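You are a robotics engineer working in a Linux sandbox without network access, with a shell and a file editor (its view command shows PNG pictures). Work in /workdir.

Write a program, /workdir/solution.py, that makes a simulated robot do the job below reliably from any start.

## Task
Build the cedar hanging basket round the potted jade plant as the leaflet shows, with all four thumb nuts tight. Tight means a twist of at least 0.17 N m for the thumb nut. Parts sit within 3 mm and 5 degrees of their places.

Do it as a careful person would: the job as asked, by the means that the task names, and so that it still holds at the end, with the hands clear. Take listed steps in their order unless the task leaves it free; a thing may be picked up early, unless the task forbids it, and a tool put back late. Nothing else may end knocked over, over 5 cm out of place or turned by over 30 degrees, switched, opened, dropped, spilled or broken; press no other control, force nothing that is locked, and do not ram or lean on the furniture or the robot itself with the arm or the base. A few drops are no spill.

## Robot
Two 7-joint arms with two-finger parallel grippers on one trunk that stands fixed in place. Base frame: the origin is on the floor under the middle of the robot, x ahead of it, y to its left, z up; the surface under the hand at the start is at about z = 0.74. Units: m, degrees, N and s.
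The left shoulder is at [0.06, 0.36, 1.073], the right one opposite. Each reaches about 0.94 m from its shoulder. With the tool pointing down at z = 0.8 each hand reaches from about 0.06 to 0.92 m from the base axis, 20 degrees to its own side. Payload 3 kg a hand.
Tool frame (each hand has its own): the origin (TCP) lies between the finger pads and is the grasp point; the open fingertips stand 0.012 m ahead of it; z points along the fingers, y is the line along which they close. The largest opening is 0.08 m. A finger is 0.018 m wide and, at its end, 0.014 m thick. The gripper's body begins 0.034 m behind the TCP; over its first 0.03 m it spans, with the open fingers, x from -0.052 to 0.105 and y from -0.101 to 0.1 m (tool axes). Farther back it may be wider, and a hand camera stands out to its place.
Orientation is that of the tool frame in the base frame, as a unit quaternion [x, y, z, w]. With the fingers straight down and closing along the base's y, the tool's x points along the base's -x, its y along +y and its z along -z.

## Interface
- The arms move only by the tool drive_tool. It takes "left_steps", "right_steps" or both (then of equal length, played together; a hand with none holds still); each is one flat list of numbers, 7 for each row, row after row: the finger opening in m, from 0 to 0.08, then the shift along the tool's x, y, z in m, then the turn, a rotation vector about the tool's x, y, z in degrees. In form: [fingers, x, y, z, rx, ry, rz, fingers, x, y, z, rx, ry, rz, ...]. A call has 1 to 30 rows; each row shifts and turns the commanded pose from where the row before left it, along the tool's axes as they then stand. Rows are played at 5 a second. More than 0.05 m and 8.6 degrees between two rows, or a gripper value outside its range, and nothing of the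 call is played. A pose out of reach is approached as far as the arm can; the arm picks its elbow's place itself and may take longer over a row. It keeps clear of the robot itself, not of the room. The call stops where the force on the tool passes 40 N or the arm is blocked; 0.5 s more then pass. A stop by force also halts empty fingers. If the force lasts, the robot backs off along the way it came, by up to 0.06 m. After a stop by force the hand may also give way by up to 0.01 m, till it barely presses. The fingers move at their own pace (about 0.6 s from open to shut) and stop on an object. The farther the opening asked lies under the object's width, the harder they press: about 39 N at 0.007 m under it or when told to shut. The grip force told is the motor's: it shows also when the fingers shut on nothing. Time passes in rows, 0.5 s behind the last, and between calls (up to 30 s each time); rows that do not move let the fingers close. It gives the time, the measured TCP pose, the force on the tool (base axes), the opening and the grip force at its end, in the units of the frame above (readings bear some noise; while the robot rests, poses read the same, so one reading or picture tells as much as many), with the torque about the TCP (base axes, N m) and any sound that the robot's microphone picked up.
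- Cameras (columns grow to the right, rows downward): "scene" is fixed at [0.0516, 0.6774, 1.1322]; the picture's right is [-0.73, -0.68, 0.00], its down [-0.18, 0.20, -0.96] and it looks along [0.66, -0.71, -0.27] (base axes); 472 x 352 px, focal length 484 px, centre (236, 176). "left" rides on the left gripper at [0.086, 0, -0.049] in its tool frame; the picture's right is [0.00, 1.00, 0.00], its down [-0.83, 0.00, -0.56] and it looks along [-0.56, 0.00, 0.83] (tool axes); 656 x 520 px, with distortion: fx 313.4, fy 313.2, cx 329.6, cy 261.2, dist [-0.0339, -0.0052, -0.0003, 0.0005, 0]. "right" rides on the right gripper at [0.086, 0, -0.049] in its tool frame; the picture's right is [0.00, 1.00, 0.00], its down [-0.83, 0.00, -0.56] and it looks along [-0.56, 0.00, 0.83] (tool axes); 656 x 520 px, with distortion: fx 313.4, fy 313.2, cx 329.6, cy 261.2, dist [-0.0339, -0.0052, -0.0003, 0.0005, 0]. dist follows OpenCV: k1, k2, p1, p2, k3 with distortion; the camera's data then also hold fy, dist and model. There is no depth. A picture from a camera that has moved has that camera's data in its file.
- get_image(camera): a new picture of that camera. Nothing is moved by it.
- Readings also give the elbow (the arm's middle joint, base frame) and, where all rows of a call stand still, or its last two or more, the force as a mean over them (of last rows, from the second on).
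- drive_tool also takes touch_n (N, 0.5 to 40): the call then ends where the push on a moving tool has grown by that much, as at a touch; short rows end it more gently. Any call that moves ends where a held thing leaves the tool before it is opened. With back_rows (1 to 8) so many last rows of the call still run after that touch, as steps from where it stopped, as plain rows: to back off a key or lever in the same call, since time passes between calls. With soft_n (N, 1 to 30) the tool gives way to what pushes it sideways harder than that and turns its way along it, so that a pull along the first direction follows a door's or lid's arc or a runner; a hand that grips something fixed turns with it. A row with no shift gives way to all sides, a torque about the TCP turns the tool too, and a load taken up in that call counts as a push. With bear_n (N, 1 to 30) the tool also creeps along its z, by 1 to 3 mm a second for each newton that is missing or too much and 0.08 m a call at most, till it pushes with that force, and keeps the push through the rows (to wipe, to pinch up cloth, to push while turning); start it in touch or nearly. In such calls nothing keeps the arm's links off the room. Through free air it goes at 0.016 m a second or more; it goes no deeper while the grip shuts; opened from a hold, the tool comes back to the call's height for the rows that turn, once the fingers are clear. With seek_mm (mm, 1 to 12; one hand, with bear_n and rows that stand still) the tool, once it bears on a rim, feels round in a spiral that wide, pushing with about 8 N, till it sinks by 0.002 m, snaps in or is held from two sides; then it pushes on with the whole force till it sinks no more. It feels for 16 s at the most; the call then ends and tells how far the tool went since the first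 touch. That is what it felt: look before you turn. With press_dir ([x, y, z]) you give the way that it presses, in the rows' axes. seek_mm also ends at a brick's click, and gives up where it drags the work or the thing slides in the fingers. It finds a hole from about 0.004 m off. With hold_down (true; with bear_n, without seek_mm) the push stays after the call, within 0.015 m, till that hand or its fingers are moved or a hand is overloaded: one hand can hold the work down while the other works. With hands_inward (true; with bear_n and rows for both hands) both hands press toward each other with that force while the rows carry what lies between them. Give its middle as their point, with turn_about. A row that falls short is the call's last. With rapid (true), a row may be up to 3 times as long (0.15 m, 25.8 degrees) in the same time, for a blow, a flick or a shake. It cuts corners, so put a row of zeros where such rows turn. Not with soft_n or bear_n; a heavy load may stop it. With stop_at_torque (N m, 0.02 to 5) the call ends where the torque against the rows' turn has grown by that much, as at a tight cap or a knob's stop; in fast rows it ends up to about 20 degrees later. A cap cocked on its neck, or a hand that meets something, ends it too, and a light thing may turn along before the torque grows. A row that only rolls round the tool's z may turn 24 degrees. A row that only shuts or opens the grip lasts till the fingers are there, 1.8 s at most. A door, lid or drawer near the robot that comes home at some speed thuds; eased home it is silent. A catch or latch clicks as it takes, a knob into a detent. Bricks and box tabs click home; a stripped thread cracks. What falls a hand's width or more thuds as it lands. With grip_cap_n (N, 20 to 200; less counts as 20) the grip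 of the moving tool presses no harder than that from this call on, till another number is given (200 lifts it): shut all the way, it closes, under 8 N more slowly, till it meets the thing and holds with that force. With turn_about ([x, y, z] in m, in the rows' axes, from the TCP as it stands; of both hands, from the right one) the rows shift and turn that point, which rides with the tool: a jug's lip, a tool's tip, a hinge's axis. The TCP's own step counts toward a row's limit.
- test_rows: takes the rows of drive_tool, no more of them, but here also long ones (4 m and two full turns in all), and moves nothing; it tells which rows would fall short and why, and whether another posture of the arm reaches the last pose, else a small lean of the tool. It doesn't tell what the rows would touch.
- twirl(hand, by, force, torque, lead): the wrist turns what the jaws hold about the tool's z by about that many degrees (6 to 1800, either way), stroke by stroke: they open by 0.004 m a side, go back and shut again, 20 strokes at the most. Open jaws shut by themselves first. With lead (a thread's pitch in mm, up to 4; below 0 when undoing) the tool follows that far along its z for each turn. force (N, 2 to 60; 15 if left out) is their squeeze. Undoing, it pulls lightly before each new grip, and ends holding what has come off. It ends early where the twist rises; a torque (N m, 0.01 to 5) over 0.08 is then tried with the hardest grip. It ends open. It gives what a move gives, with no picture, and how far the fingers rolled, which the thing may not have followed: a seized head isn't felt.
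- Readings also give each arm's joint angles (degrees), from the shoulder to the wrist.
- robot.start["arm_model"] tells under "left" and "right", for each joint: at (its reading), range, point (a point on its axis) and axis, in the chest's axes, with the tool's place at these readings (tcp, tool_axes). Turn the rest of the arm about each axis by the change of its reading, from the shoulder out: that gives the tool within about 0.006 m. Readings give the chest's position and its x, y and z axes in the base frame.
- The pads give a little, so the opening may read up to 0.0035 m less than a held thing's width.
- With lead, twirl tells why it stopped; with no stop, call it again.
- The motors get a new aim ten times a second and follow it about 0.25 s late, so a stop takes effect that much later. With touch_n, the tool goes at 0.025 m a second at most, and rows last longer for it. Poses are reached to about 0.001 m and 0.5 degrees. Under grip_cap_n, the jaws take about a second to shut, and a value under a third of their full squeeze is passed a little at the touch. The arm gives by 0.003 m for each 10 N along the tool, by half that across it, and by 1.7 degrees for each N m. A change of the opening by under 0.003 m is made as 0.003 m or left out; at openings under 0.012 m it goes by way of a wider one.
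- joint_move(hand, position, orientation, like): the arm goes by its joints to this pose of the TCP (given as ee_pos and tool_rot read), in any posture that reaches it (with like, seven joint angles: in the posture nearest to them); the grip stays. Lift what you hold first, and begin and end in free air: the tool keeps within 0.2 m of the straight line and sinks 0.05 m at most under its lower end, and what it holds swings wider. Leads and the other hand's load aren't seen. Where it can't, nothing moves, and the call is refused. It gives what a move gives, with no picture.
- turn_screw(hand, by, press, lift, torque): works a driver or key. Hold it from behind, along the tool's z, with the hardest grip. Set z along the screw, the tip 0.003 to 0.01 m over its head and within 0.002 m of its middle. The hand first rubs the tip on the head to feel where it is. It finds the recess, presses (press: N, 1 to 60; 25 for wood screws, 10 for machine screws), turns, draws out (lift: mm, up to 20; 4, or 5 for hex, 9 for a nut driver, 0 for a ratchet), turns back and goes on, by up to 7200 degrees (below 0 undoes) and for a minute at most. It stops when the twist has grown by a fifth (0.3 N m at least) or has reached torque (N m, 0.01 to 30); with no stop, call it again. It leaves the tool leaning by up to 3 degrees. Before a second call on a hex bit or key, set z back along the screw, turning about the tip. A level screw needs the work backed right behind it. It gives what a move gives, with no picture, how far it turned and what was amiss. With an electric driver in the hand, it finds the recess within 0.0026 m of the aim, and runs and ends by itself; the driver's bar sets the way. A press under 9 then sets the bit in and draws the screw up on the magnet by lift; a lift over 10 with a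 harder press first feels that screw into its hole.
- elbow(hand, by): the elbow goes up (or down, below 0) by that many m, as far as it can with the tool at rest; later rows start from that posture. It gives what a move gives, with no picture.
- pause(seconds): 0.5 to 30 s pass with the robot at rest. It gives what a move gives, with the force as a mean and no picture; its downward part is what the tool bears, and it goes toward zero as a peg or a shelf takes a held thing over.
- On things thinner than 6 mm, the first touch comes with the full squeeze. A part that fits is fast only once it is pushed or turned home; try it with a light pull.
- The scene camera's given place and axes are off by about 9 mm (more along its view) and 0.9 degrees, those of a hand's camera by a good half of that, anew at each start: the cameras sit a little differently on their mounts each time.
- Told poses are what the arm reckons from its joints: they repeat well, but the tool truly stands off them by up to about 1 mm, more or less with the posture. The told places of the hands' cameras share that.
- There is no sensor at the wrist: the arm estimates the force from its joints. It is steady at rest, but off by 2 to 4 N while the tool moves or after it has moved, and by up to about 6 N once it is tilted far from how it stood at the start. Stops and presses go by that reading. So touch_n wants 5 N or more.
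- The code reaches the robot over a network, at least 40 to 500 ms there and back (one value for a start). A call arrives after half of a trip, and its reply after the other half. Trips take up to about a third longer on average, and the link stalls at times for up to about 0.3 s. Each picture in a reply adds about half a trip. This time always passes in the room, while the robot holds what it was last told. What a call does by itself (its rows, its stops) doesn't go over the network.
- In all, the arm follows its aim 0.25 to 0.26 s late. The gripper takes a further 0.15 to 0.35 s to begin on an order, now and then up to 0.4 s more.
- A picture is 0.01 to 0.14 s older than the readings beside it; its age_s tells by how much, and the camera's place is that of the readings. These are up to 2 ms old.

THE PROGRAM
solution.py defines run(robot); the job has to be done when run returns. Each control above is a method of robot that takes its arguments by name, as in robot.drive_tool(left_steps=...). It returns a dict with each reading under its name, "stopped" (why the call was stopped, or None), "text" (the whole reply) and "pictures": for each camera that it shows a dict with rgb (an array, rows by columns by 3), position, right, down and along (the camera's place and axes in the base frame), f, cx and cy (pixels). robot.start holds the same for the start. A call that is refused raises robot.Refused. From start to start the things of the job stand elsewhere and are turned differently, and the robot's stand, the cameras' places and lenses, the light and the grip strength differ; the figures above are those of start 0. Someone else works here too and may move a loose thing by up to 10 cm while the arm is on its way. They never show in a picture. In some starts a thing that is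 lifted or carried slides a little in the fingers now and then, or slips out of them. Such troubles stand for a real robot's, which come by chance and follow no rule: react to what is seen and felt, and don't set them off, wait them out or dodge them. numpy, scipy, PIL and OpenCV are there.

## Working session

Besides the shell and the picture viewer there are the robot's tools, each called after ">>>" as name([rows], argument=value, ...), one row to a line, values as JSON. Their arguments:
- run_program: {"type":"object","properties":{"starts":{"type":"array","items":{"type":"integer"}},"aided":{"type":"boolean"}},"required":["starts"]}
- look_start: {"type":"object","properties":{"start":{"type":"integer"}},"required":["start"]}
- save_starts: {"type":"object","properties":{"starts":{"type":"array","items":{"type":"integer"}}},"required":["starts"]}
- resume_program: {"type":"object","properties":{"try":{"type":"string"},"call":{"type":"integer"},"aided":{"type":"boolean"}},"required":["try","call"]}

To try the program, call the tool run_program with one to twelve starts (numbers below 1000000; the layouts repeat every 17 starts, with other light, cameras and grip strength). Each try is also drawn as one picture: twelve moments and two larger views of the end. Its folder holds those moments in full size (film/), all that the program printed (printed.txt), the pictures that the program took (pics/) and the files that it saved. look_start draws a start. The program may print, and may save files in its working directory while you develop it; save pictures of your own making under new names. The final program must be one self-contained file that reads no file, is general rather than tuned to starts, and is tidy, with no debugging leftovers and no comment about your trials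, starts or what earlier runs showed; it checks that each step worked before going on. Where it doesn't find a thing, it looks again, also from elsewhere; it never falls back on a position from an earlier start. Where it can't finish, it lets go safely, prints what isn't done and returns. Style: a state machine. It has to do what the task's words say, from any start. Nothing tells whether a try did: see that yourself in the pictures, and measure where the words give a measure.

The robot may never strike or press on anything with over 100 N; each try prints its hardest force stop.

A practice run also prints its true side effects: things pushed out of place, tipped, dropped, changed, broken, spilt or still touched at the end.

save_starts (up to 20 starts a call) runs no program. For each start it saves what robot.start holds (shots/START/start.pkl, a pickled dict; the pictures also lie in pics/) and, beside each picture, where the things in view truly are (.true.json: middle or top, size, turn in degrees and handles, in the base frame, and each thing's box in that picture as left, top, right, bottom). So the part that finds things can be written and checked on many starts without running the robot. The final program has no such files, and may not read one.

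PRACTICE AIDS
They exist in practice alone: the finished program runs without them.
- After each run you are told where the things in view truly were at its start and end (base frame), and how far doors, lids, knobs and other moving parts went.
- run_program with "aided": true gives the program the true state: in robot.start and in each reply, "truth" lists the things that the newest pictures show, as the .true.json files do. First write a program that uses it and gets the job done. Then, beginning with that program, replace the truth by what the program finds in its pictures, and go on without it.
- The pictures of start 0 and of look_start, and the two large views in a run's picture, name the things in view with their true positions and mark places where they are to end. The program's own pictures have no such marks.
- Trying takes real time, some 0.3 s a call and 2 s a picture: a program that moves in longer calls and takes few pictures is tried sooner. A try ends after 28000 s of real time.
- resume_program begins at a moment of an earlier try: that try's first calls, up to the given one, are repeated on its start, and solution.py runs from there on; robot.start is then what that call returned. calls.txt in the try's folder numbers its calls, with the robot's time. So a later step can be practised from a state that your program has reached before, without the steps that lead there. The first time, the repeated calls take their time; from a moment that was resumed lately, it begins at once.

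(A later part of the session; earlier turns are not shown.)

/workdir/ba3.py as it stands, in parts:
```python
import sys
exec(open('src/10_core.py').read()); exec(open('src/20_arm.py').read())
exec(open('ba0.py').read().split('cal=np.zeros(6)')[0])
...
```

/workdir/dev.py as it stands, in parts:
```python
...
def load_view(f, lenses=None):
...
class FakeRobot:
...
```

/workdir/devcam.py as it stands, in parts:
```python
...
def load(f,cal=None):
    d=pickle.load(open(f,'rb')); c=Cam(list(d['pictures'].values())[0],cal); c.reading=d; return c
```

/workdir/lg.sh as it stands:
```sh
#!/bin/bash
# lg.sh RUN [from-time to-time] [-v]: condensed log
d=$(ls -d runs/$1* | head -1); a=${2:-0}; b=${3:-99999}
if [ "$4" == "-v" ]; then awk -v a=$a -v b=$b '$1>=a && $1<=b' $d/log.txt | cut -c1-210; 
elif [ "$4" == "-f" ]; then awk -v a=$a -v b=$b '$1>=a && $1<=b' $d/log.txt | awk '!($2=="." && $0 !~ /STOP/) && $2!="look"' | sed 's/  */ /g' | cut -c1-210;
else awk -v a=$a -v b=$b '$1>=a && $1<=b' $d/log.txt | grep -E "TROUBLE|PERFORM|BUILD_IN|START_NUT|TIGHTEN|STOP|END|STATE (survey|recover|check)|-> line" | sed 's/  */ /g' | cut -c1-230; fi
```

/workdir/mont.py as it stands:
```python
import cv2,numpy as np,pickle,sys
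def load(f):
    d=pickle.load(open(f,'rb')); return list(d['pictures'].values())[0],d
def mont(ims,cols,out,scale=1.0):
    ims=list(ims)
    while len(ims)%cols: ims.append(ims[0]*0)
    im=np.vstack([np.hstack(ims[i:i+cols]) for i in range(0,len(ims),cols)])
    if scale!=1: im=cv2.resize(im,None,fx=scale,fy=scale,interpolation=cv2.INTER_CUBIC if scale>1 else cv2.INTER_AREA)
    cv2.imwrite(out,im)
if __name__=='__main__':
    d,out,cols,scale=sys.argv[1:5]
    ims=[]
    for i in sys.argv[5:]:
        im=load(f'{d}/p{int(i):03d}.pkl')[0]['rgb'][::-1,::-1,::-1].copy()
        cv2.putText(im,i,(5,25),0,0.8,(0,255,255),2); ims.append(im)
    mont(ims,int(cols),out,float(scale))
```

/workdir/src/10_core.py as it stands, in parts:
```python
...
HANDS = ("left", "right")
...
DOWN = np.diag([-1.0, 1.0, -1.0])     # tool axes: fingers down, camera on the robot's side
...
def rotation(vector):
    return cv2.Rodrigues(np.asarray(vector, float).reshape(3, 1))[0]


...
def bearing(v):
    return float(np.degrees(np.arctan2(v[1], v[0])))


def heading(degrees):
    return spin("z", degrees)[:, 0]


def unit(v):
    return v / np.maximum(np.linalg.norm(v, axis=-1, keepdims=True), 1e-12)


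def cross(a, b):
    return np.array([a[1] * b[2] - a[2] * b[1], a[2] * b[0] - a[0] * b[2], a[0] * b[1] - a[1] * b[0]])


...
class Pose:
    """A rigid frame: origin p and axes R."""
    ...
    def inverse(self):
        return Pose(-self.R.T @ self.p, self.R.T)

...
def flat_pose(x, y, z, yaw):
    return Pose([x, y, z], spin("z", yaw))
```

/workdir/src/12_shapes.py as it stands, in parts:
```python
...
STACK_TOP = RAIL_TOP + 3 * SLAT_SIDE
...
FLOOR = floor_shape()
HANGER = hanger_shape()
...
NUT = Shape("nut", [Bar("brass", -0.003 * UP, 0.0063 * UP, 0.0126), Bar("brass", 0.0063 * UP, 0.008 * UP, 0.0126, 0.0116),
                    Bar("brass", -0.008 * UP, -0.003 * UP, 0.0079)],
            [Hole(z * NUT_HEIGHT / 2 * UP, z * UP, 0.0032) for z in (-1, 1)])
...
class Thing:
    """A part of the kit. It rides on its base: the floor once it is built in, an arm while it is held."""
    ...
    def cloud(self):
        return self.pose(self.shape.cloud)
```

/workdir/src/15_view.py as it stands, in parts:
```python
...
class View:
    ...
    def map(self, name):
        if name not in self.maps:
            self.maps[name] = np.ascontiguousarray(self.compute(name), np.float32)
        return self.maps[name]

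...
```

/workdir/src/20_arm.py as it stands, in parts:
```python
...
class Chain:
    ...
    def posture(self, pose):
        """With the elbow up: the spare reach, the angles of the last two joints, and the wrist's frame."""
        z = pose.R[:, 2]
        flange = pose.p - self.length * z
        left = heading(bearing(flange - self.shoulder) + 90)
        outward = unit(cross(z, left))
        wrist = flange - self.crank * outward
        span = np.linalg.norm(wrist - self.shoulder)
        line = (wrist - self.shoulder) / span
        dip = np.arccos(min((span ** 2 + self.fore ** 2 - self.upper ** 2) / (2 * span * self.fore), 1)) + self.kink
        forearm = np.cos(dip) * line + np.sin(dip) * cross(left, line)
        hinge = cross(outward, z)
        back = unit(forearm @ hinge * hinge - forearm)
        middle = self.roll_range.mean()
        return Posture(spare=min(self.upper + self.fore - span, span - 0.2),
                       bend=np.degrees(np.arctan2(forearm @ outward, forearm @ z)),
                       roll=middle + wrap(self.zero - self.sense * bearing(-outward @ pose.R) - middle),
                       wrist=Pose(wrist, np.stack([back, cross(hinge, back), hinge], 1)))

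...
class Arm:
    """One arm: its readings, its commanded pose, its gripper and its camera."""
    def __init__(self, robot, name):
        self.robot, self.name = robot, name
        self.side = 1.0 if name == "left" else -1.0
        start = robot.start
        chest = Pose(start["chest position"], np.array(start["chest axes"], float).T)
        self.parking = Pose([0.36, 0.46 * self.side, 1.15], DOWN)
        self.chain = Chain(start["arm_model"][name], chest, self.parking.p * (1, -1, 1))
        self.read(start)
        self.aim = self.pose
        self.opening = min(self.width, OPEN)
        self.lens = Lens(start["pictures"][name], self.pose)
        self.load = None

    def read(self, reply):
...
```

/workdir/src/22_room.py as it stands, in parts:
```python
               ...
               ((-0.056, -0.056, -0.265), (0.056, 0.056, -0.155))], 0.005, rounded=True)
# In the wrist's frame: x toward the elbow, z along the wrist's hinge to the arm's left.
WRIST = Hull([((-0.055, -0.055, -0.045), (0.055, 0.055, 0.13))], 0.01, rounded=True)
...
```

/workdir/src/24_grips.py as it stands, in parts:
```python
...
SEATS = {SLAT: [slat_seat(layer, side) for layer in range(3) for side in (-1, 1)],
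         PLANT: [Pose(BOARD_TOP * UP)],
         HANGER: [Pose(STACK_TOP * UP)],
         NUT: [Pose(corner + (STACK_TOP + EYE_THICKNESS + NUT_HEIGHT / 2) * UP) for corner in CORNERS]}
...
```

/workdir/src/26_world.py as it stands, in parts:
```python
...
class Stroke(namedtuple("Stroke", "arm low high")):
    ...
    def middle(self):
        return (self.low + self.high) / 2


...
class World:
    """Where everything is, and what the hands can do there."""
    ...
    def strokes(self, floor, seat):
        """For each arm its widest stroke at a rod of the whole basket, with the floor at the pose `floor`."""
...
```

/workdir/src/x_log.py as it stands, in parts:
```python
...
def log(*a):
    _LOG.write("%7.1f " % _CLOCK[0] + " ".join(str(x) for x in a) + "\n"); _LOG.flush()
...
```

View /workdir/v/m.png

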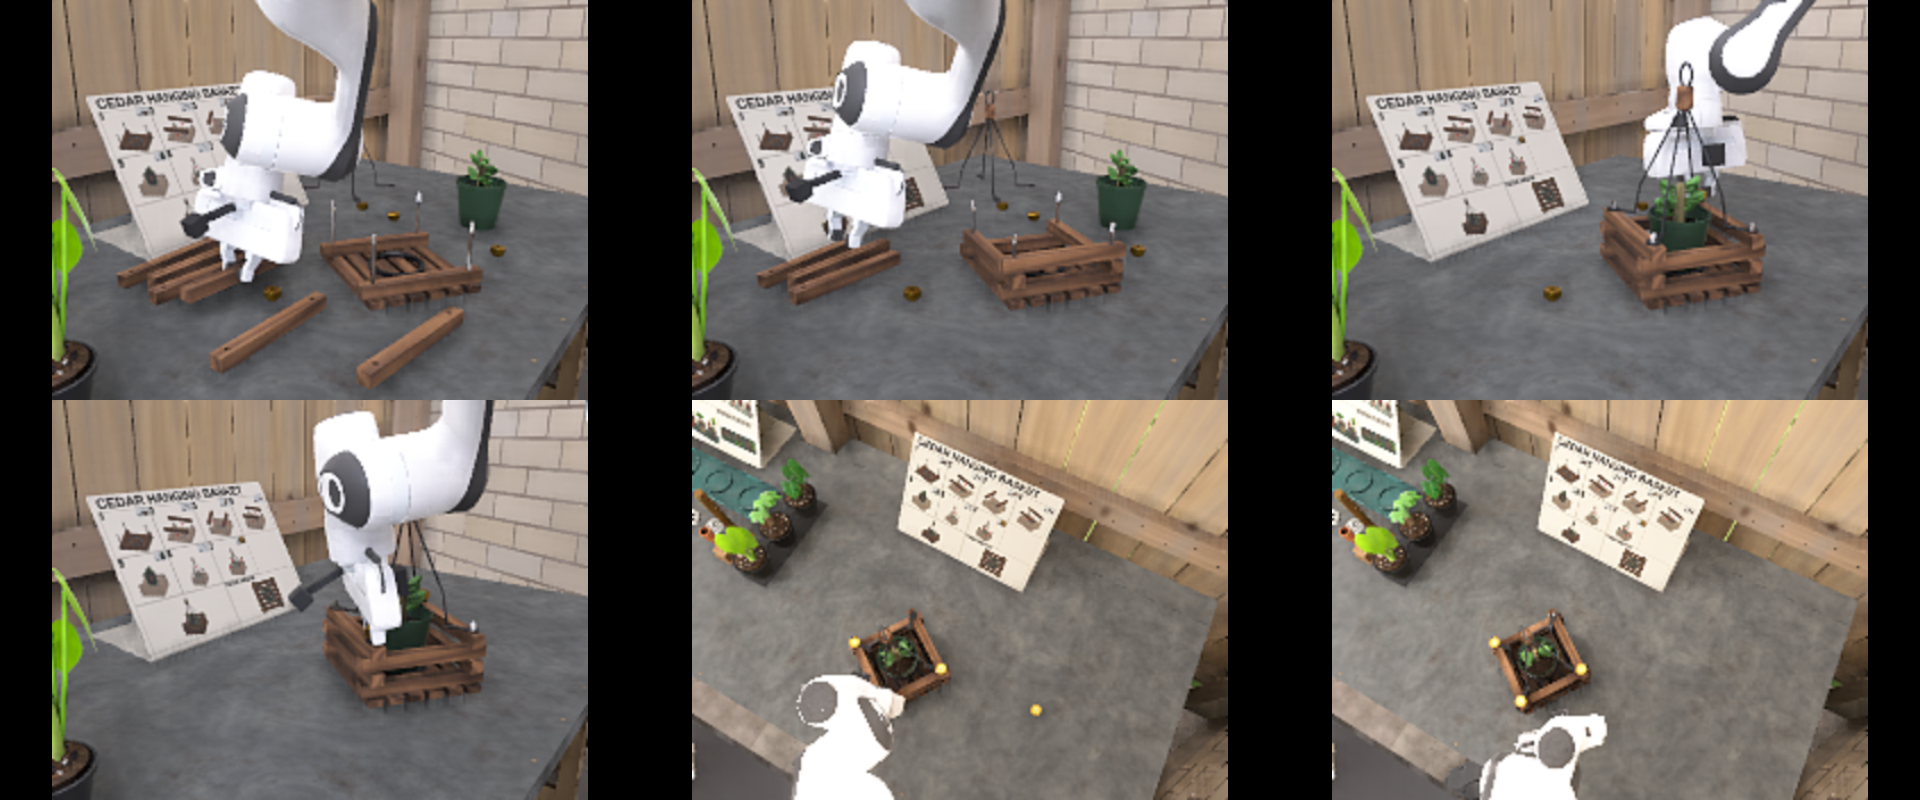

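```bash
cd /workdir; ./lg.sh 026_start9 0 300 | cut -c1-200; ./lg.sh 026_start9 283 300 -v | cut -c1-200;  ./lg.sh 026_start9 660 700 -f
```

```text
 0.0 STATE survey call 0
 63.4 PERFORM right BUILD slat [0.4554 0.0676 0.7503] yaw 174 -> [0.39 0.12 0.7503] yaw 84 open 0.032
 98.8 PERFORM right BUILD nut [ 0.5214 -0.1583 0.7483] yaw -0 -> [ 0.39 -0.24 0.7483] yaw -0 open 0.035
 124.7 PERFORM left BUILD nut [ 0.5643 -0.0419 0.7483] yaw -0 -> [0.57 0.09 0.7483] yaw -0 open 0.035
 147.0 . 79 l [0.5686 0.0672 0.8362] yaw -119.9 tilt 10.0 F [ 1. -1.7 0.5] Tz -0.13 w 0.0 g23 q [ 7 29 21 119 0 34 -94] el 0.04 STOP stopped in row 7 (left hand): the held thing left the tool; the com
 147.0 TROUBLE the left hand was stopped: stopped in row 7 (left hand): the held thing left the tool; the commanded pose is now the measured one | site:1942 perform:1657 set_down:1638 travel:1564 foll
 147.0 STATE recover call 79
 151.7 STATE survey call 82
 228.3 PERFORM left BUILD nut [0.5668 0.0073 0.7483] yaw -0 -> [0.6 0.12 0.7483] yaw -0 open 0.035
 261.1 PERFORM right BUILD nut [ 0.6143 -0.1039 0.7483] yaw -0 -> [ 0.72 -0.27 0.7483] yaw -0 open 0.035
 281.9 . 154 r [ 0.6143 -0.1052 0.7773] yaw 80.2 tilt 10.1 F [ 1. 1.1 -0.8] Tz -0.11 w 0.0 g22 q [ 42 38 -17 114 41 29 -88] el 0.07 STOP stopped in row 7 (right hand): the held thing left the tool; th
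 281.9 TROUBLE the right hand was stopped: stopped in row 7 (right hand): the held thing left the tool; the commanded pose is now the measured one | site:1942 perform:1656 take:1622 go:991
 281.9 STATE recover call 154
 286.5 STATE survey call 157
 289.8 . 158 r [ 0.4274 -0.3649 1.0693] yaw 21.4 tilt 2.8 F [ 0.2 0.9 -0.6] Tz -0.08 w 0.0199 g0 q [ 31 -39 -30 151 -20 62 -6] el -0.11 STOP stopped in row 14 (right hand): the arm was blocked; the co
 289.8 TROUBLE the right hand was stopped: stopped in row 14 (right hand): the arm was blocked; the commanded pose is now the measured one | survey:1913 look_round:1901 travel:1563 park:1558 follow_ro
 289.8 STATE recover call 158
 289.8 STATE survey call 158
 291.5 . 159 r [ 0.4253 -0.3664 1.0717] yaw 21.1 tilt 2.6 F [ 1.2 0.1 -0.7] Tz -0.27 w 0.0199 g0 q [ 28 -38 -27 151 -18 62 -7] el -0.10 STOP stopped in row 2 (right hand): the arm was blocked (forearm
 291.5 TROUBLE the right hand was stopped: stopped in row 2 (right hand): the arm was blocked (forearm on something outside); the commanded pose is now the measured one | survey:1913 look_round:1901 t
 291.5 STATE recover call 159
 291.5 STATE survey call 159
 293.4 . 160 r [ 0.4164 -0.3805 1.0807] yaw 18.0 tilt 2.5 F [ 0.5 0.8 -1.2] Tz -0.17 w 0.0199 g0 q [ 22 -40 -24 152 -16 64 -8] el -0.09 STOP stopped in row 2 (right hand): the arm was blocked; the com
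 293.4 TROUBLE the right hand was stopped: stopped in row 2 (right hand): the arm was blocked; the commanded pose is now the measured one | survey:1913 look_round:1901 travel:1563 park:1558 follow_rou
 293.4 STATE recover call 160
 293.4 STATE survey call 160
 295.3 . 161 r [ 0.3947 -0.4108 1.1072] yaw 11.0 tilt 1.3 F [ 0.3 1.3 -1.3] Tz -0.11 w 0.0199 g0 q [ 14 -43 -20 150 -14 70 -7] el -0.09 STOP stopped in row 3 (right hand): the arm was blocked; the com
 295.3 TROUBLE the right hand was stopped: stopped in row 3 (right hand): the arm was blocked; the commanded pose is now the measured one | survey:1913 look_round:1901 travel:1563 park:1558 follow_rou
 295.3 STATE recover call 161
 295.3 STATE survey call 161
  284.9     . 156 r [ 0.6147 -0.1053  0.7974] yaw 80.3 tilt 10.0 F [ 0.7  1.1 -1.7] Tz -0.12 w 0.0199 g0 q [ 43  36 -18 115  39  30 -86] el 0.07   
  286.5     . 157 r [ 0.6139 -0.1052  0.8373] yaw 80.3 tilt 10.0 F [-0.2  2.  -1.8] Tz -0.18 w 0.0199 g0 q [ 45  31 -21 116  35  33 -83] el 0.06   
  286.5 STATE survey call 157
  289.8     . 158 r [ 0.4274 -0.3649  1.0693] yaw 21.4 tilt 2.8 F [ 0.2  0.9 -0.6] Tz -0.08 w 0.0199 g0 q [ 31 -39 -30 151 -20  62  -6] el -0.11 STOP stopped in row 14 (right hand): the arm was blocke
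  289.8 TROUBLE the right hand was stopped: stopped in row 14 (right hand): the arm was blocked; the commanded pose is now the measured one | survey:1913 look_round:1901 travel:1563 park:1558 follow_r
  289.8        floor [ 0.7523 -0.0985  0.7403] 91 0 
  289.8        plant [ 0.5152 -0.2912  0.7403] -88 0 
  289.8        hanger [ 0.8568 -0.436   0.7403] 63 0 
  289.8        slat [0.39   0.12   0.7505] 84 0 
  289.8        slat [0.6671 0.1306 0.7503] 84 0 
  289.8        slat [0.7279 0.1691 0.7503] 85 0 
  289.8        slat [0.5601 0.2434 0.7503] 78 0 
  289.8        slat [0.7823 0.1553 0.7503] 84 0 
  289.8        slat [0.8402 0.1403 0.7503] 97 0 
  289.8        nut [ 0.6144 -0.1045  0.7674] 0 0 
  289.8        nut [ 0.657  -0.3105  0.7483] -0 0 
  289.8        nut [ 0.389  -0.2402  0.7468] 0 0 
  289.8        nut [0.6006 0.1198 0.7475] -0 0 
  289.8 STATE recover call 158
  289.8 STATE survey call 158
  291.5     . 159 r [ 0.4253 -0.3664  1.0717] yaw 21.1 tilt 2.6 F [ 1.2  0.1 -0.7] Tz -0.27 w 0.0199 g0 q [ 28 -38 -27 151 -18  62  -7] el -0.10 STOP stopped in row 2 (right hand): the arm was blocked
  291.5 TROUBLE the right hand was stopped: stopped in row 2 (right hand): the arm was blocked (forearm on something outside); the commanded pose is now the measured one | survey:1913 look_round:1901 
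  291.5        floor [ 0.7523 -0.0985  0.7403] 91 0 
  291.5        plant [ 0.5152 -0.2912  0.7403] -88 0 
  291.5        hanger [ 0.8568 -0.436   0.7403] 63 0 
  291.5        slat [0.39   0.12   0.7505] 84 0 
  291.5        slat [0.6671 0.1306 0.7503] 84 0 
  291.5        slat [0.7279 0.1691 0.7503] 85 0 
  291.5        slat [0.5601 0.2434 0.7503] 78 0 
  291.5        slat [0.7823 0.1553 0.7503] 84 0 
  291.5        slat [0.8402 0.1403 0.7503] 97 0 
  291.5        nut [ 0.6144 -0.1045  0.7674] 0 0 
  291.5        nut [ 0.657  -0.3105  0.7483] -0 0 
  291.5        nut [ 0.389  -0.2402  0.7468] 0 0 
  291.5        nut [0.6006 0.1198 0.7475] -0 0 
  291.5 STATE recover call 159
  291.5 STATE survey call 159
  293.4     . 160 r [ 0.4164 -0.3805  1.0807] yaw 18.0 tilt 2.5 F [ 0.5  0.8 -1.2] Tz -0.17 w 0.0199 g0 q [ 22 -40 -24 152 -16  64  -8] el -0.09 STOP stopped in row 2 (right hand): the arm was blocked
  293.4 TROUBLE the right hand was stopped: stopped in row 2 (right hand): the arm was blocked; the commanded pose is now the measured one | survey:1913 look_round:1901 travel:1563 park:1558 follow_ro
  293.4        floor [ 0.7523 -0.0985  0.7403] 91 0 
  293.4        plant [ 0.5152 -0.2912  0.7403] -88 0 
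  293.4        hanger [ 0.8568 -0.436   0.7403] 63 0 
  293.4        slat [0.39   0.12   0.7505] 84 0 
  293.4        slat [0.6671 0.1306 0.7503] 84 0 
  293.4        slat [0.7279 0.1691 0.7503] 85 0 
  293.4        slat [0.5601 0.2434 0.7503] 78 0 
  293.4        slat [0.7823 0.1553 0.7503] 84 0 
  293.4        slat [0.8402 0.1403 0.7503] 97 0 
  293.4        nut [ 0.6144 -0.1045  0.7674] 0 0 
  293.4        nut [ 0.657  -0.3105  0.7483] -0 0 
  293.4        nut [ 0.389  -0.2402  0.7468] 0 0 
  293.4        nut [0.6006 0.1198 0.7475] -0 0 
  293.4 STATE recover call 160
  293.4 STATE survey call 160
  295.3     . 161 r [ 0.3947 -0.4108  1.1072] yaw 11.0 tilt 1.3 F [ 0.3  1.3 -1.3] Tz -0.11 w 0.0199 g0 q [ 14 -43 -20 150 -14  70  -7] el -0.09 STOP stopped in row 3 (right hand): the arm was blocked
  295.3 TROUBLE the right hand was stopped: stopped in row 3 (right hand): the arm was blocked; the commanded pose is now the measured one | survey:1913 look_round:1901 travel:1563 park:1558 follow_ro
  295.3        floor [ 0.7523 -0.0985  0.7403] 91 0 
  295.3        plant [ 0.5152 -0.2912  0.7403] -88 0 
  295.3        hanger [ 0.8568 -0.436   0.7403] 63 0 
  295.3        slat [0.39   0.12   0.7505] 84 0 
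  295.3        slat [0.6671 0.1306 0.7503] 84 0 
  295.3        slat [0.7279 0.1691 0.7503] 85 0 
  295.3        slat [0.5601 0.2434 0.7503] 78 0 
  295.3        slat [0.7823 0.1553 0.7503] 84 0 
  295.3        slat [0.8402 0.1403 0.7503] 97 0 
  295.3        nut [ 0.6144 -0.1045  0.7674] 0 0 
  295.3        nut [ 0.657  -0.3105  0.7483] -0 0 
  295.3        nut [ 0.389  -0.2402  0.7468] 0 0 
  295.3        nut [0.6006 0.1198 0.7475] -0 0 
  295.3 STATE recover call 161
  295.3 STATE survey call 161
  296.9     . 162 r [ 0.3598 -0.4604  1.1501] yaw -0.0 tilt 0.2 F [-0.3  1.4 -1.5] Tz -0.27 w 0.0199 g0 q [  8 -48 -20 146 -15  80  -3] el -0.11  {'hardest press of base, trunk or arm so far': '37 N'}
  297.9     . 163 r [ 0.3598 -0.4602  1.1498] yaw 0.0 tilt 0.1 F [0.5 1.1 0.1] Tz -0.15 w 0.0199 g0 q [  2 -47 -16 146 -12  80  -7] el -0.08  {'hardest press of base, trunk or arm so far': '37 N'} 
 661.7 fit plant held 0.96/54 by [ 0.1 -0.1 0. ] [-0.1 -0. -0. ] ERR [-0.5 -0.1 1. ] yaw -1.0 tilt 0.7/1
 661.7 fit floor [125] 0.85/312 by [-0. -0.1 -0.5] [ 0. 0. -0.] ERR [0.4 0.6 0.6] yaw 0.1 tilt 0.0/0
 661.7 fit floor [124, 125] 0.82/370 by [0.1 0. 0.2] [0. 0. 0.] ERR [0.5 0.7 0.7] yaw 0.1 tilt 0.0/0
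 661.7 -> line_up [0.04 0.14 0. ]
 664.7 fit plant held 0.98/54 by [0.1 0.2 0.1] [ 0.1 -0. 0. ] ERR [-0.6 0.8 0.8] yaw -1.0 tilt 0.9/1
 674.7 fit floor [127] 0.91/369 by [-0.2 -0. -0.1] [0. 0. 0.] ERR [0.3 0.7 0.7] yaw 0.1 tilt 0.0/0
 674.7 fit floor [127] 0.87/190 by [ 0.1 -0.1 0.1] [0. 0. 0.] ERR [0.4 0.6 0.7] yaw 0.2 tilt 0.0/0
 674.7 fit plant [127] 0.87/61 by [-0.3 -0.5 0.7] [ 0. 0. -0.] ERR [-0.6 0.5 0.9] yaw -1.0 tilt 0.0/0
 674.7 fit plant [127] 0.85/61 by [-0. 0.1 0.2] [ 0. 0. -0.] ERR [-0.6 0.5 1.1] yaw -1.0 tilt 0.0/0
 674.7 STATE plant call 379
 674.7 STATE hanger call 379
 674.7 BUILD_IN right BUILD hanger [ 0.8575 -0.4363 0.7403] yaw 63 -> [ 0.5204 -0.0604 0.8322] yaw -123 open 0.030
 679.4 fit hanger [128] 0.55/324 by [ 0.1 0. -0.5] [ 0. 0. -0.3] ERR [-0.4 -0.2 -0.7] yaw -0.4 tilt 0.0/0
 679.4 fit hanger [128] 0.55/324 by [-0. -0.1 -0.3] [ 0. 0. -0.] ERR [-0.5 -0.3 -1. ] yaw -0.4 tilt 0.0/0
 679.4 TROUBLE the way to the hanger is not free | hanger:1960 build:1950 build_in:1720 take:1617 reach_for:1600
 679.4 STATE stop call 381
 684.2 END cpu 33
```

View /workdir/runs/026_start9/film.png

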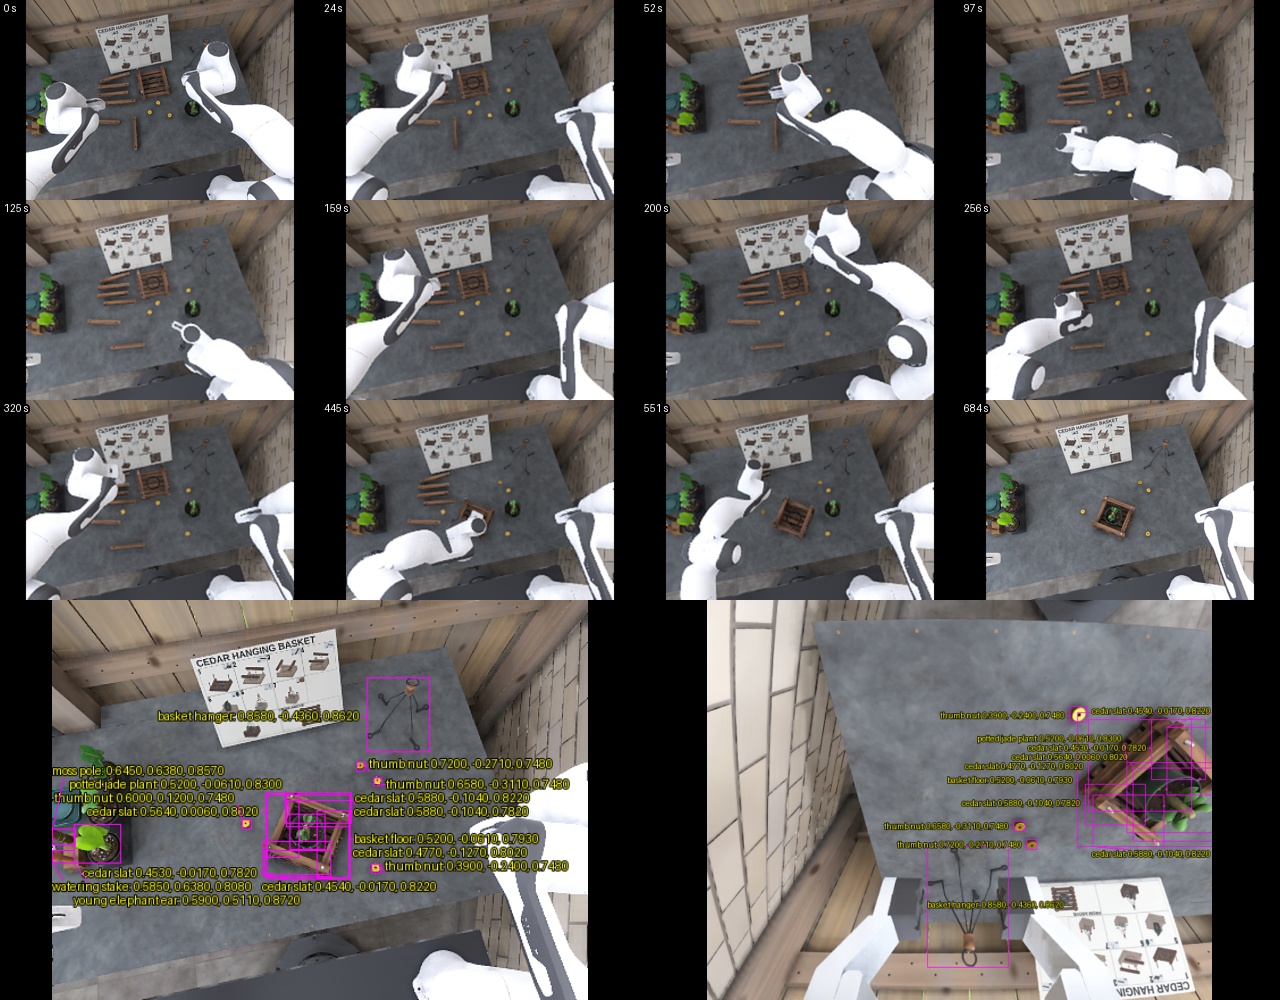

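```bash
cd /workdir; cat dev.py | head -60; cat > fk.py <<'E'
from dev import *
def fk(start,h,q):
    m=start['arm_model'][h]; chest=Pose(start["chest position"], np.array(start["chest axes"], float).T)
    T=Pose([0,0,0]); pts=[];axs=[]
    for i in range(7):
        p=np.array(m['point'][i]);a=unit(np.array(m['axis'][i],float))
        pts.append(chest(T(p))); axs.append(chest.R@T.R@a)
        R=rotation(a*np.radians(q[i]-m['at'][i])); T=T@Pose(p-R@p,R)
    return np.array(pts),np.array(axs),chest@T@Pose(m['tcp'],np.array(m['tool_axes'],float).T)
if __name__=="__main__":
    np.set_printoptions(precision=3,suppress=True)
    s=pickle.load(open('shots/9/start.pkl','rb'))
    print(s['chest position'],s['chest axes'], s['arm_model']['right'])
    for q in ([31,-39,-30,151,-20,62,-6],[28,-38,-27,151,-18,62,-7],[22,-40,-24,152,-16,64,-8],[14,-43,-20,150,-14,70,-7],[8,-48,-20,146,-15,80,-3],[2,-47,-16,146,-12,80,-7]):
        p,a,t=fk(s,'right',q); print(p[2],p[3],a[3],p[5],a[5],t.p)
E
python3 fk.py
```

```text
import sys, glob, pickle, json, os, re
import numpy as np, cv2
exec("".join(open(f).read() for f in sorted(glob.glob("/workdir/src/[0-9]*.py"))))
np.set_printoptions(precision=4, suppress=True, linewidth=200)
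from mont import mont
def log(*a): pass
def load_view(f, lenses=None):
    d = pickle.load(open(f, "rb")); pic = dict(d["picture"]); pic["rgb"] = cv2.imdecode(pic["rgb"], 1)
    lens = None if lenses is None else lenses.get(d["hand"])
    if lens is None:
        lens = Lens.__new__(Lens); lens.mount = Pose(d["lens"][0], d["lens"][1]); lens.told_axes = d["lens"][2]; lens.balance = d["lens"][3]
        if lenses is not None: lenses[d["hand"]] = lens
    v = View(pic, Pose(d["p"], d["R"]), d["width"], lens); v.hand = d["hand"]; v.truth = d["truth"]; v.clock = d["clock"]; v.number = int(f[-7:-4])
    v.world = [Thing({s.name: s for s in (FLOOR, SLAT, NUT, PLANT, HANGER)}[n], Pose(p, R)) for n, p, R in d.get("world", [])]
    v.load = [v.world[i] for i in d.get("held", [])]; v.held = [Thing(t.shape, t.pose) for t in v.load]
    for t in v.world:
        fl = next(x for x in v.world if x.shape is FLOOR)
        if t is not fl and t not in v.load and any((fl.pose.inverse() @ t.pose).gap(s)[0] < 0.004 for s in SEATS[t.shape]): t.rest_on(fl)
    return v
def rundir(n, start=None):
    return sorted(glob.glob("/workdir/runs/%03d_start%s" % (n, "*" if start is None else start)))[0]
def load_run(d, numbers=None, share=True):
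    lenses = {} if share else None
    fs = sorted(glob.glob(d + "/v[0-9]*.pkl")) if numbers is None else [d + "/v%03d.pkl" % i for i in numbers]
    return [load_view(f, lenses) for f in fs]
def upright(v, label=True):
    im = v.rgb[::-1, ::-1, ::-1].copy()
    if label: cv2.putText(im, str(v.number), (5, 25), 0, 0.8, (0, 255, 255), 2)
    return im
def overlay(thing, view, scene=(), size=380, reach=0.004, materials=None):
    e = Edges(thing, view, scene, reach, materials, thing.pose.p)
    px = view.project(thing.cloud); lo, hi = px.min(0), px.max(0); c = (lo + hi) / 2; h = min((hi - lo).max() / 2 + 8, 330); k = size / (2 * h)
    M = np.array([[-k, 0, size / 2 + k * c[0]], [0, -k, size / 2 + k * c[1]]])
    im = cv2.warpAffine(view.rgb[..., ::-1].copy(), M, (size, size), flags=cv2.INTER_CUBIC)
    for p, n, s in zip(e.pixels, e.normals, e.shift):
        a = M @ np.r_[p, 1]
        if np.isfinite(s):
            b = M @ np.r_[p + n * s, 1]; cv2.line(im, tuple((a * 16).astype(int)), tuple((b * 16).astype(int)), (0, 255, 255), 1, cv2.LINE_AA, 4)
        cv2.circle(im, tuple((a * 16).astype(int)), 16, (255, 255, 0) if np.isfinite(s) else (0, 0, 255), -1, cv2.LINE_AA, 4)
    cv2.putText(im, str(view.number), (5, 20), 0, 0.6, (0, 255, 255), 1)
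    return im
class FakeRobot:
    def __init__(self, n=0): self.start = pickle.load(open("/workdir/shots/%d/start.pkl" % n, "rb"))
if __name__ == "__main__":
    d, cols, scale = sys.argv[1:4]
    d = d if "/" in d else glob.glob("/workdir/runs/%s*" % d)[0]
    mont([upright(v) for v in load_run(d, [int(i) for i in sys.argv[4:]])], int(cols), "/workdir/v/m.png", float(scale))
[0.0002, 0.0002, 1.0729] [[1.0, 0.0004, 0.0], [-0.0004, 1.0, 0.0], [0.0, 0.0, 1.0]] {'at': [3.15, -2.73, 1.58, 124.67, 0.04, 58.01, 4.74], 'range': [[-164.0, 164.0], [-99.0, 99.0], [-164.0, 164.0], [6.0, 174.0], [-164.0, 164.0], [-33.0, 179.0], [-209.0, 119.0]], 'point': [[0.06, -0.36, 0.0], [0.06, -0.36, 0.0], [0.045, -0.3608, 0.3156], [0.1271, -0.354, 0.3196], [0.4954, -0.3237, 0.1864], [0.4954, -0.3237, 0.1864], [0.5832, -0.3166, 0.0795]], 'axis': [[0.0, 0.0, 1.0], [-0.055, 0.9985, 0.0], [-0.0475, -0.0026, 0.9989], [-0.0825, 0.9966, -0.0013], [0.8458, 0.0693, -0.5291], [-0.0822, 0.9966, -0.0008], [0.0009, -0.0007, -1.0]], 'slides': [False, False, False, False, False, False, False], 'tcp': [0.5833, -0.3166, -0.0205], 'tool_axes': [[-1.0, 0.0005, -0.0009], [0.0005, 1.0, -0.0007], [0.0009, -0.0007, -1.0]]}
[-0.11  -0.462  1.318] [-0.041 -0.469  1.363] [-0.113  0.942  0.315] [ 0.334 -0.394  1.274] [-0.267  0.964  0.004] [ 0.43  -0.367  1.073]
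[-0.111 -0.451  1.322] [-0.043 -0.457  1.367] [-0.103  0.955  0.279] [ 0.333 -0.39   1.276] [-0.242  0.97  -0.001] [ 0.429 -0.366  1.074]
[-0.128 -0.436  1.315] [-0.062 -0.445  1.363] [-0.054  0.964  0.261] [ 0.32  -0.402  1.282] [-0.17   0.985  0.009] [ 0.415 -0.384  1.079]
[-0.149 -0.412  1.304] [-0.087 -0.426  1.357] [0.015 0.972 0.233] [ 0.303 -0.421  1.313] [-0.063  0.998  0.003] [ 0.397 -0.414  1.108]
[-0.172 -0.393  1.284] [-0.117 -0.413  1.342] [0.095 0.962 0.254] [ 0.273 -0.456  1.358] [ 0.055  0.998 -0.001] [ 0.363 -0.461  1.151]
[-0.171 -0.368  1.288] [-0.116 -0.389  1.346] [0.154 0.967 0.202] [ 0.271 -0.453  1.36 ] [ 0.121  0.993 -0.003] [ 0.359 -0.464  1.153]
```

```bash
cd /workdir; python3 - <<'E'
from dev import *
ims=[]
for n in range(17):
    s=pickle.load(open('shots/%d/start.pkl'%n,'rb')); p=s['pictures']['scene']
    print(n,np.round(p['position'],2),np.round(p['along'],2),np.round(s['chest position'],3),np.round(s['chest axes'][0],3))
    im=np.asarray(p['rgb'])[...,::-1].copy(); im=cv2.resize(im,(400,300)); cv2.putText(im,str(n),(5,25),0,.8,(0,255,255),2); ims.append(im)
mont(ims[:16],4,'v/m.png',1)
E
```

```text
0 [0.05 0.68 1.13] [ 0.66 -0.71 -0.27] [ 0.    -0.     1.073] [1. 0. 0.]
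1 [0.21 0.03 2.24] [ 0.3  -0.09 -0.95] [-0.    -0.     1.073] [1. 0. 0.]
2 [ 0.41 -0.14  1.87] [ 0.25 -0.03 -0.97] [ 0.    -0.     1.073] [1. 0. 0.]
3 [0.28 0.08 1.8 ] [ 0.37 -0.17 -0.91] [-0.    -0.     1.073] [1. 0. 0.]
4 [0.08 0.6  1.15] [ 0.59 -0.74 -0.34] [ 0.    -0.     1.073] [1. 0. 0.]
5 [ 0.26 -0.13  1.8 ] [ 0.34 -0.06 -0.94] [-0.     0.     1.073] [1. 0. 0.]
6 [0.24 0.71 1.21] [ 0.42 -0.81 -0.4 ] [ 0.    -0.     1.073] [1. 0. 0.]
7 [0.35 0.14 1.84] [ 0.32 -0.18 -0.93] [0.    0.    1.073] [1. 0. 0.]
8 [ 0.47 -0.42  1.87] [ 0.24  0.24 -0.94] [ 0.    -0.     1.073] [1. 0. 0.]
9 [ 0.26 -0.06  1.9 ] [ 0.3  -0.06 -0.95] [0.    0.    1.073] [1. 0. 0.]
10 [0.12 0.65 1.12] [ 0.58 -0.75 -0.3 ] [-0.     0.     1.073] [1. 0. 0.]
11 [ 0.4  -0.28  1.86] [ 0.31  0.17 -0.93] [-0.     0.     1.073] [1. 0. 0.]
12 [0.47 0.03 1.82] [ 0.22 -0.1  -0.97] [ 0.    -0.     1.073] [1. 0. 0.]
13 [ 0.32 -0.01  1.8 ] [ 0.3  -0.11 -0.95] [-0.    -0.     1.073] [1. 0. 0.]
14 [0.12 0.11 2.12] [ 0.38 -0.12 -0.92] [-0.     0.     1.073] [1. 0. 0.]
15 [0.39 0.05 1.84] [ 0.24 -0.15 -0.96] [ 0.    -0.     1.073] [1. 0. 0.]
16 [ 0.4  -0.05  1.83] [ 0.23 -0.06 -0.97] [-0.    -0.     1.073] [1. 0. 0.]
```

View /workdir/v/m.png

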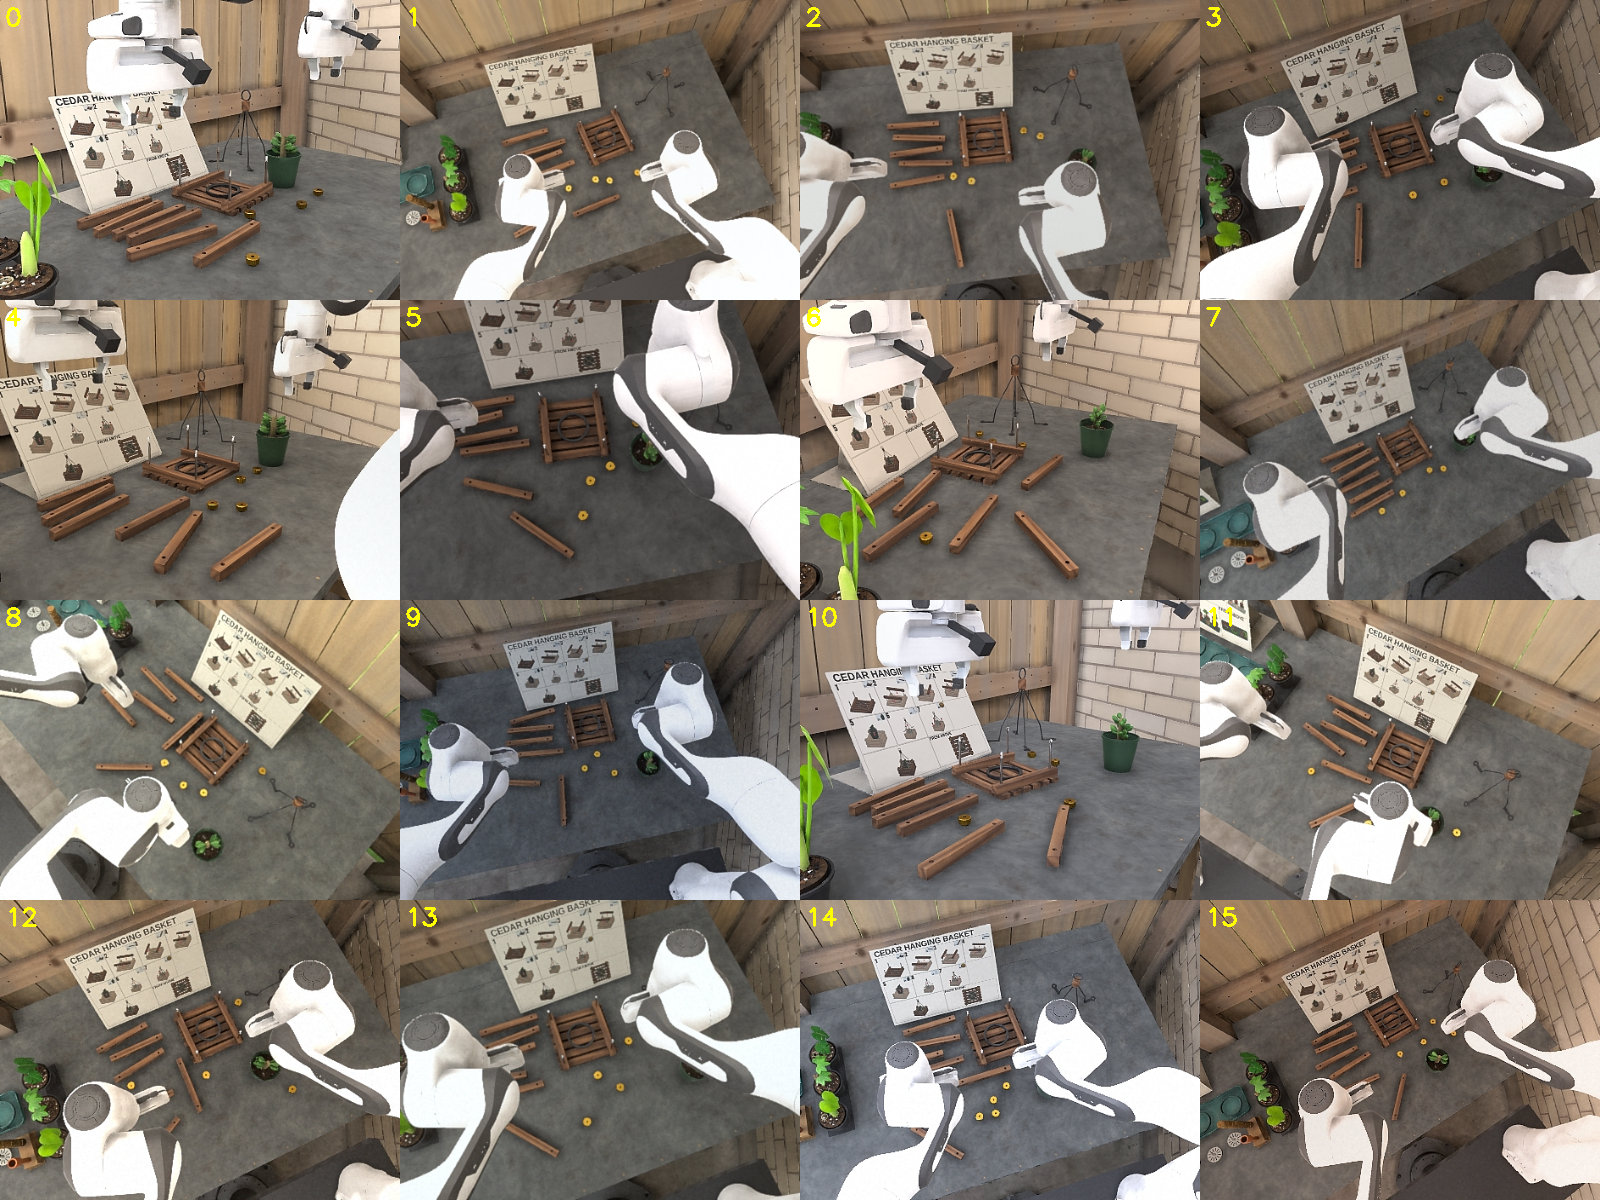

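```bash
cd /workdir; cat > t_fore.py <<'E'
from fk import *
np.set_printoptions(precision=3,suppress=True)
for st in (0,10,11):
    d='runs/026_start%d'%st
    S=pickle.load(open(sorted(glob.glob(d+'/s*.pkl'))[0],'rb'))['start']
    L=open(d+'/log.txt').read().split('\n'); seen=0
    for i,l in enumerate(L):
        if ('leant' in l or 'blocked' in l) and ' . ' in l:
            nxt=L[i+1]
            if ' look ' not in nxt: continue
            v=load_view(d+'/v%03d.pkl'%int(nxt.split()[2]))
            T=[t for t in v.truth if t['name']=='basket floor']
            if not T: continue
            t=T[0]; H=[x for x in v.truth if x['name']=='basket hanger']
            yaw=H[0]['yaw'] if H else t['yaw']
            q=[float(x) for x in re.search(r'q \[([^]]*)\]',l).group(1).split()]
            h='left' if l.split()[3]=='l' else 'right'
            p,a,tool=fk(S,h,q); p=p+(v.tool.p-tool.p)
            back=a[4]*np.sign(a[4]@(p[3]-p[5])); hinge=a[5]*np.sign(a[5]@heading(bearing(p[5]-p[1])+90))*(-1 if h=='left' else 1)
            low=np.cross(hinge,back); low*=-np.sign(low[2])
            W=Pose(p[5],np.stack([back,low,hinge],1))
            hp=flat_pose(*t['centre'][:2],0.74+STACK_TOP,yaw)
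            pts=W.inverse()(hp(HANGER.cloud[HANGER.cloud[:,2]>0.15]))
            dist=np.hypot(np.minimum(pts[:,0],0),pts[:,1])
            k=np.argsort(dist)[:1]
            print(st,l.split()[0],re.search(r"up to (\d+)|blocked",l).group(0),'top',W.inverse()(hp(np.array([0,0,.243]))),'hub',W.inverse()(hp(np.array([0,0,.208]))),'near',pts[k],'maxz %.3f minz %.3f'%(pts[dist<.06,2].max() if (dist<.06).any() else 0,pts[dist<.06,2].min() if (dist<.06).any() else 0))
E
python3 t_fore.py
```

```text
0 757.0 up to 12 top [0.026 0.048 0.064] hub [0.009 0.078 0.061] near [[0.016 0.045 0.064]] maxz 0.066 minz 0.061
0 759.3 up to 34 top [0.031 0.049 0.067] hub [0.012 0.077 0.064] near [[0.021 0.045 0.067]] maxz 0.069 minz 0.064
10 1004.1 up to 30 top [0.013 0.049 0.08 ] hub [-0.005  0.079  0.076] near [[0.002 0.047 0.08 ]] maxz 0.082 minz 0.076
10 1116.4 up to 12 top [ 0.109 -0.093  0.144] hub [ 0.084 -0.069  0.147] near [[ 0.053 -0.022  0.14 ]] maxz 0.164 minz 0.135
10 1799.3 up to 32 top [0.017 0.053 0.082] hub [-0.     0.083  0.078] near [[0.007 0.05  0.081]] maxz 0.084 minz 0.077
11 1417.1 up to 11 top [0.006 0.036 0.106] hub [-0.014  0.064  0.101] near [[0.004 0.036 0.106]] maxz 0.122 minz 0.085
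11 1660.7 up to 31 top [0.013 0.043 0.099] hub [-0.008  0.07   0.094] near [[0.011 0.042 0.099]] maxz 0.115 minz 0.079
11 1781.7 up to 13 top [0.005 0.036 0.106] hub [-0.016  0.064  0.101] near [[0.004 0.036 0.106]] maxz 0.122 minz 0.085
11 1905.0 up to 13 top [0.005 0.036 0.104] hub [-0.017  0.063  0.1  ] near [[0.003 0.036 0.104]] maxz 0.120 minz 0.084
11 2028.1 up to 14 top [0.011 0.033 0.106] hub [-0.011  0.06   0.101] near [[0.009 0.032 0.105]] maxz 0.122 minz 0.085
```

```bash
cd /workdir; python3 - <<'E'
import re
p='src/20_arm.py'; s=open(p).read()
s=s.replace('''        hinge = cross(outward, z)
        back = unit(forearm @ hinge * hinge - forearm)
''','''        hinge = cross(z, outward) * np.sign(self.shoulder[1])
        back = unit(forearm @ hinge * hinge - forearm)
''')
open(p,'w').write(s)
p='src/22_room.py'; s=open(p).read()
s=s.replace("z along the wrist's hinge to the arm's left.","z along the wrist's hinge toward the robot's middle.")
open(p,'w').write(s)
E
cat t_site2.py; cat > t_site3.py <<'E'
from dev import *
R=FakeRobot(0); arms=[Arm(R,h) for h in HANDS]
for a in arms: print(a.name, a.chain.posture(Pose([.6,0,.9],DOWN)).wrist.R[:,2])
W=World(arms,0.74,[Thing(FLOOR,flat_pose(.5,0,.74,0))],None,np.empty((0,3)))
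for pitch in map(float,sys.argv[1:]):
    NUT_PITCH=pitch; print("pitch",pitch)
    for x,y in product((0.46,0.54,0.62),(0.0,-0.08,-0.16)):
        row=[]
        for yaw in (-45,-30,-15,-7,0,7,15,30):
            f=flat_pose(x,y,.74,yaw)
            row.append(min(max(s.width for s in W.strokes(f,seat)) for seat in SEATS[NUT]))
        print(x,y,np.array(row).astype(int))
E
time python3 t_site3.py -10 -20 -25 -30
```

```text
import io,contextlib
with contextlib.redirect_stdout(io.StringIO()):
    from t_site import *
def quality(pose):
    room=Room(basket(pose),np.zeros((0,3)),0.74); worst=999
    for c in sorted(CORNERS,key=lambda c:-pose(c)[0]):
        best=0
        for h in HANDS:
            if best<100: best=max(best,stroke(room,arms[h],pose,c,-10)[0])
        worst=min(worst,best)
        if worst<50: break
    return worst
ys=np.arange(0.16,-0.25,-0.04)
for yaw in range(-45,45,10):
    print("yaw",yaw,"   y:"," ".join("%4d"%round(y*100) for y in ys))
    for x in np.arange(0.66,0.44,-0.04):
        row=[quality(flat_pose(x,y,0.74,yaw)) for y in ys]
        if max(row)>=50: print("   x %.2f    "%x," ".join("%4s"%(q if q>=50 else ".") for q in row))
left [-0.5546 -0.8321 -0.    ]
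right [-0.555   0.8319 -0.    ]
pitch -10.0
0.46 0.0 [0 0 0 0 5 0 0 0]
0.46 -0.08 [0 0 0 0 0 0 0 0]
0.46 -0.16 [0 0 0 0 0 0 0 0]
0.54 0.0 [0 0 0 0 0 0 0 0]
0.54 -0.08 [0 0 0 0 0 0 0 0]
0.54 -0.16 [0 0 0 0 0 0 0 0]
0.62 0.0 [0 0 0 0 0 0 0 0]
0.62 -0.08 [0 0 0 0 0 0 0 0]
0.62 -0.16 [0 0 0 0 0 0 0 0]
pitch -20.0
0.46 0.0 [0 0 0 0 5 0 0 0]
0.46 -0.08 [0 0 0 0 0 0 0 0]
0.46 -0.16 [0 0 0 0 0 0 0 0]
0.54 0.0 [0 0 0 0 0 0 0 0]
0.54 -0.08 [0 0 0 0 0 0 0 0]
0.54 -0.16 [0 0 0 0 0 0 0 0]
0.62 0.0 [0 0 0 0 0 0 0 0]
0.62 -0.08 [0 0 0 0 0 0 0 0]
0.62 -0.16 [0 0 0 0 0 0 0 0]
pitch -25.0
0.46 0.0 [0 0 0 0 5 0 0 0]
0.46 -0.08 [0 0 0 0 0 0 0 0]
0.46 -0.16 [0 0 0 0 0 0 0 0]
0.54 0.0 [0 0 0 0 0 0 0 0]
0.54 -0.08 [0 0 0 0 0 0 0 0]
0.54 -0.16 [0 0 0 0 0 0 0 0]
0.62 0.0 [0 0 0 0 0 0 0 0]
0.62 -0.08 [0 0 0 0 0 0 0 0]
0.62 -0.16 [0 0 0 0 0 0 0 0]
pitch -30.0
0.46 0.0 [0 0 0 0 5 0 0 0]
0.46 -0.08 [0 0 0 0 0 0 0 0]
0.46 -0.16 [0 0 0 0 0 0 0 0]
0.54 0.0 [0 0 0 0 0 0 0 0]
0.54 -0.08 [0 0 0 0 0 0 0 0]
0.54 -0.16 [0 0 0 0 0 0 0 0]
0.62 0.0 [0 0 0 0 0 0 0 0]
0.62 -0.08 [0 0 0 0 0 0 0 0]
0.62 -0.16 [0 0 0 0 0 0 0 0]
real	1m25.266s
user	1m25.001s
sys	0m0.089s
```

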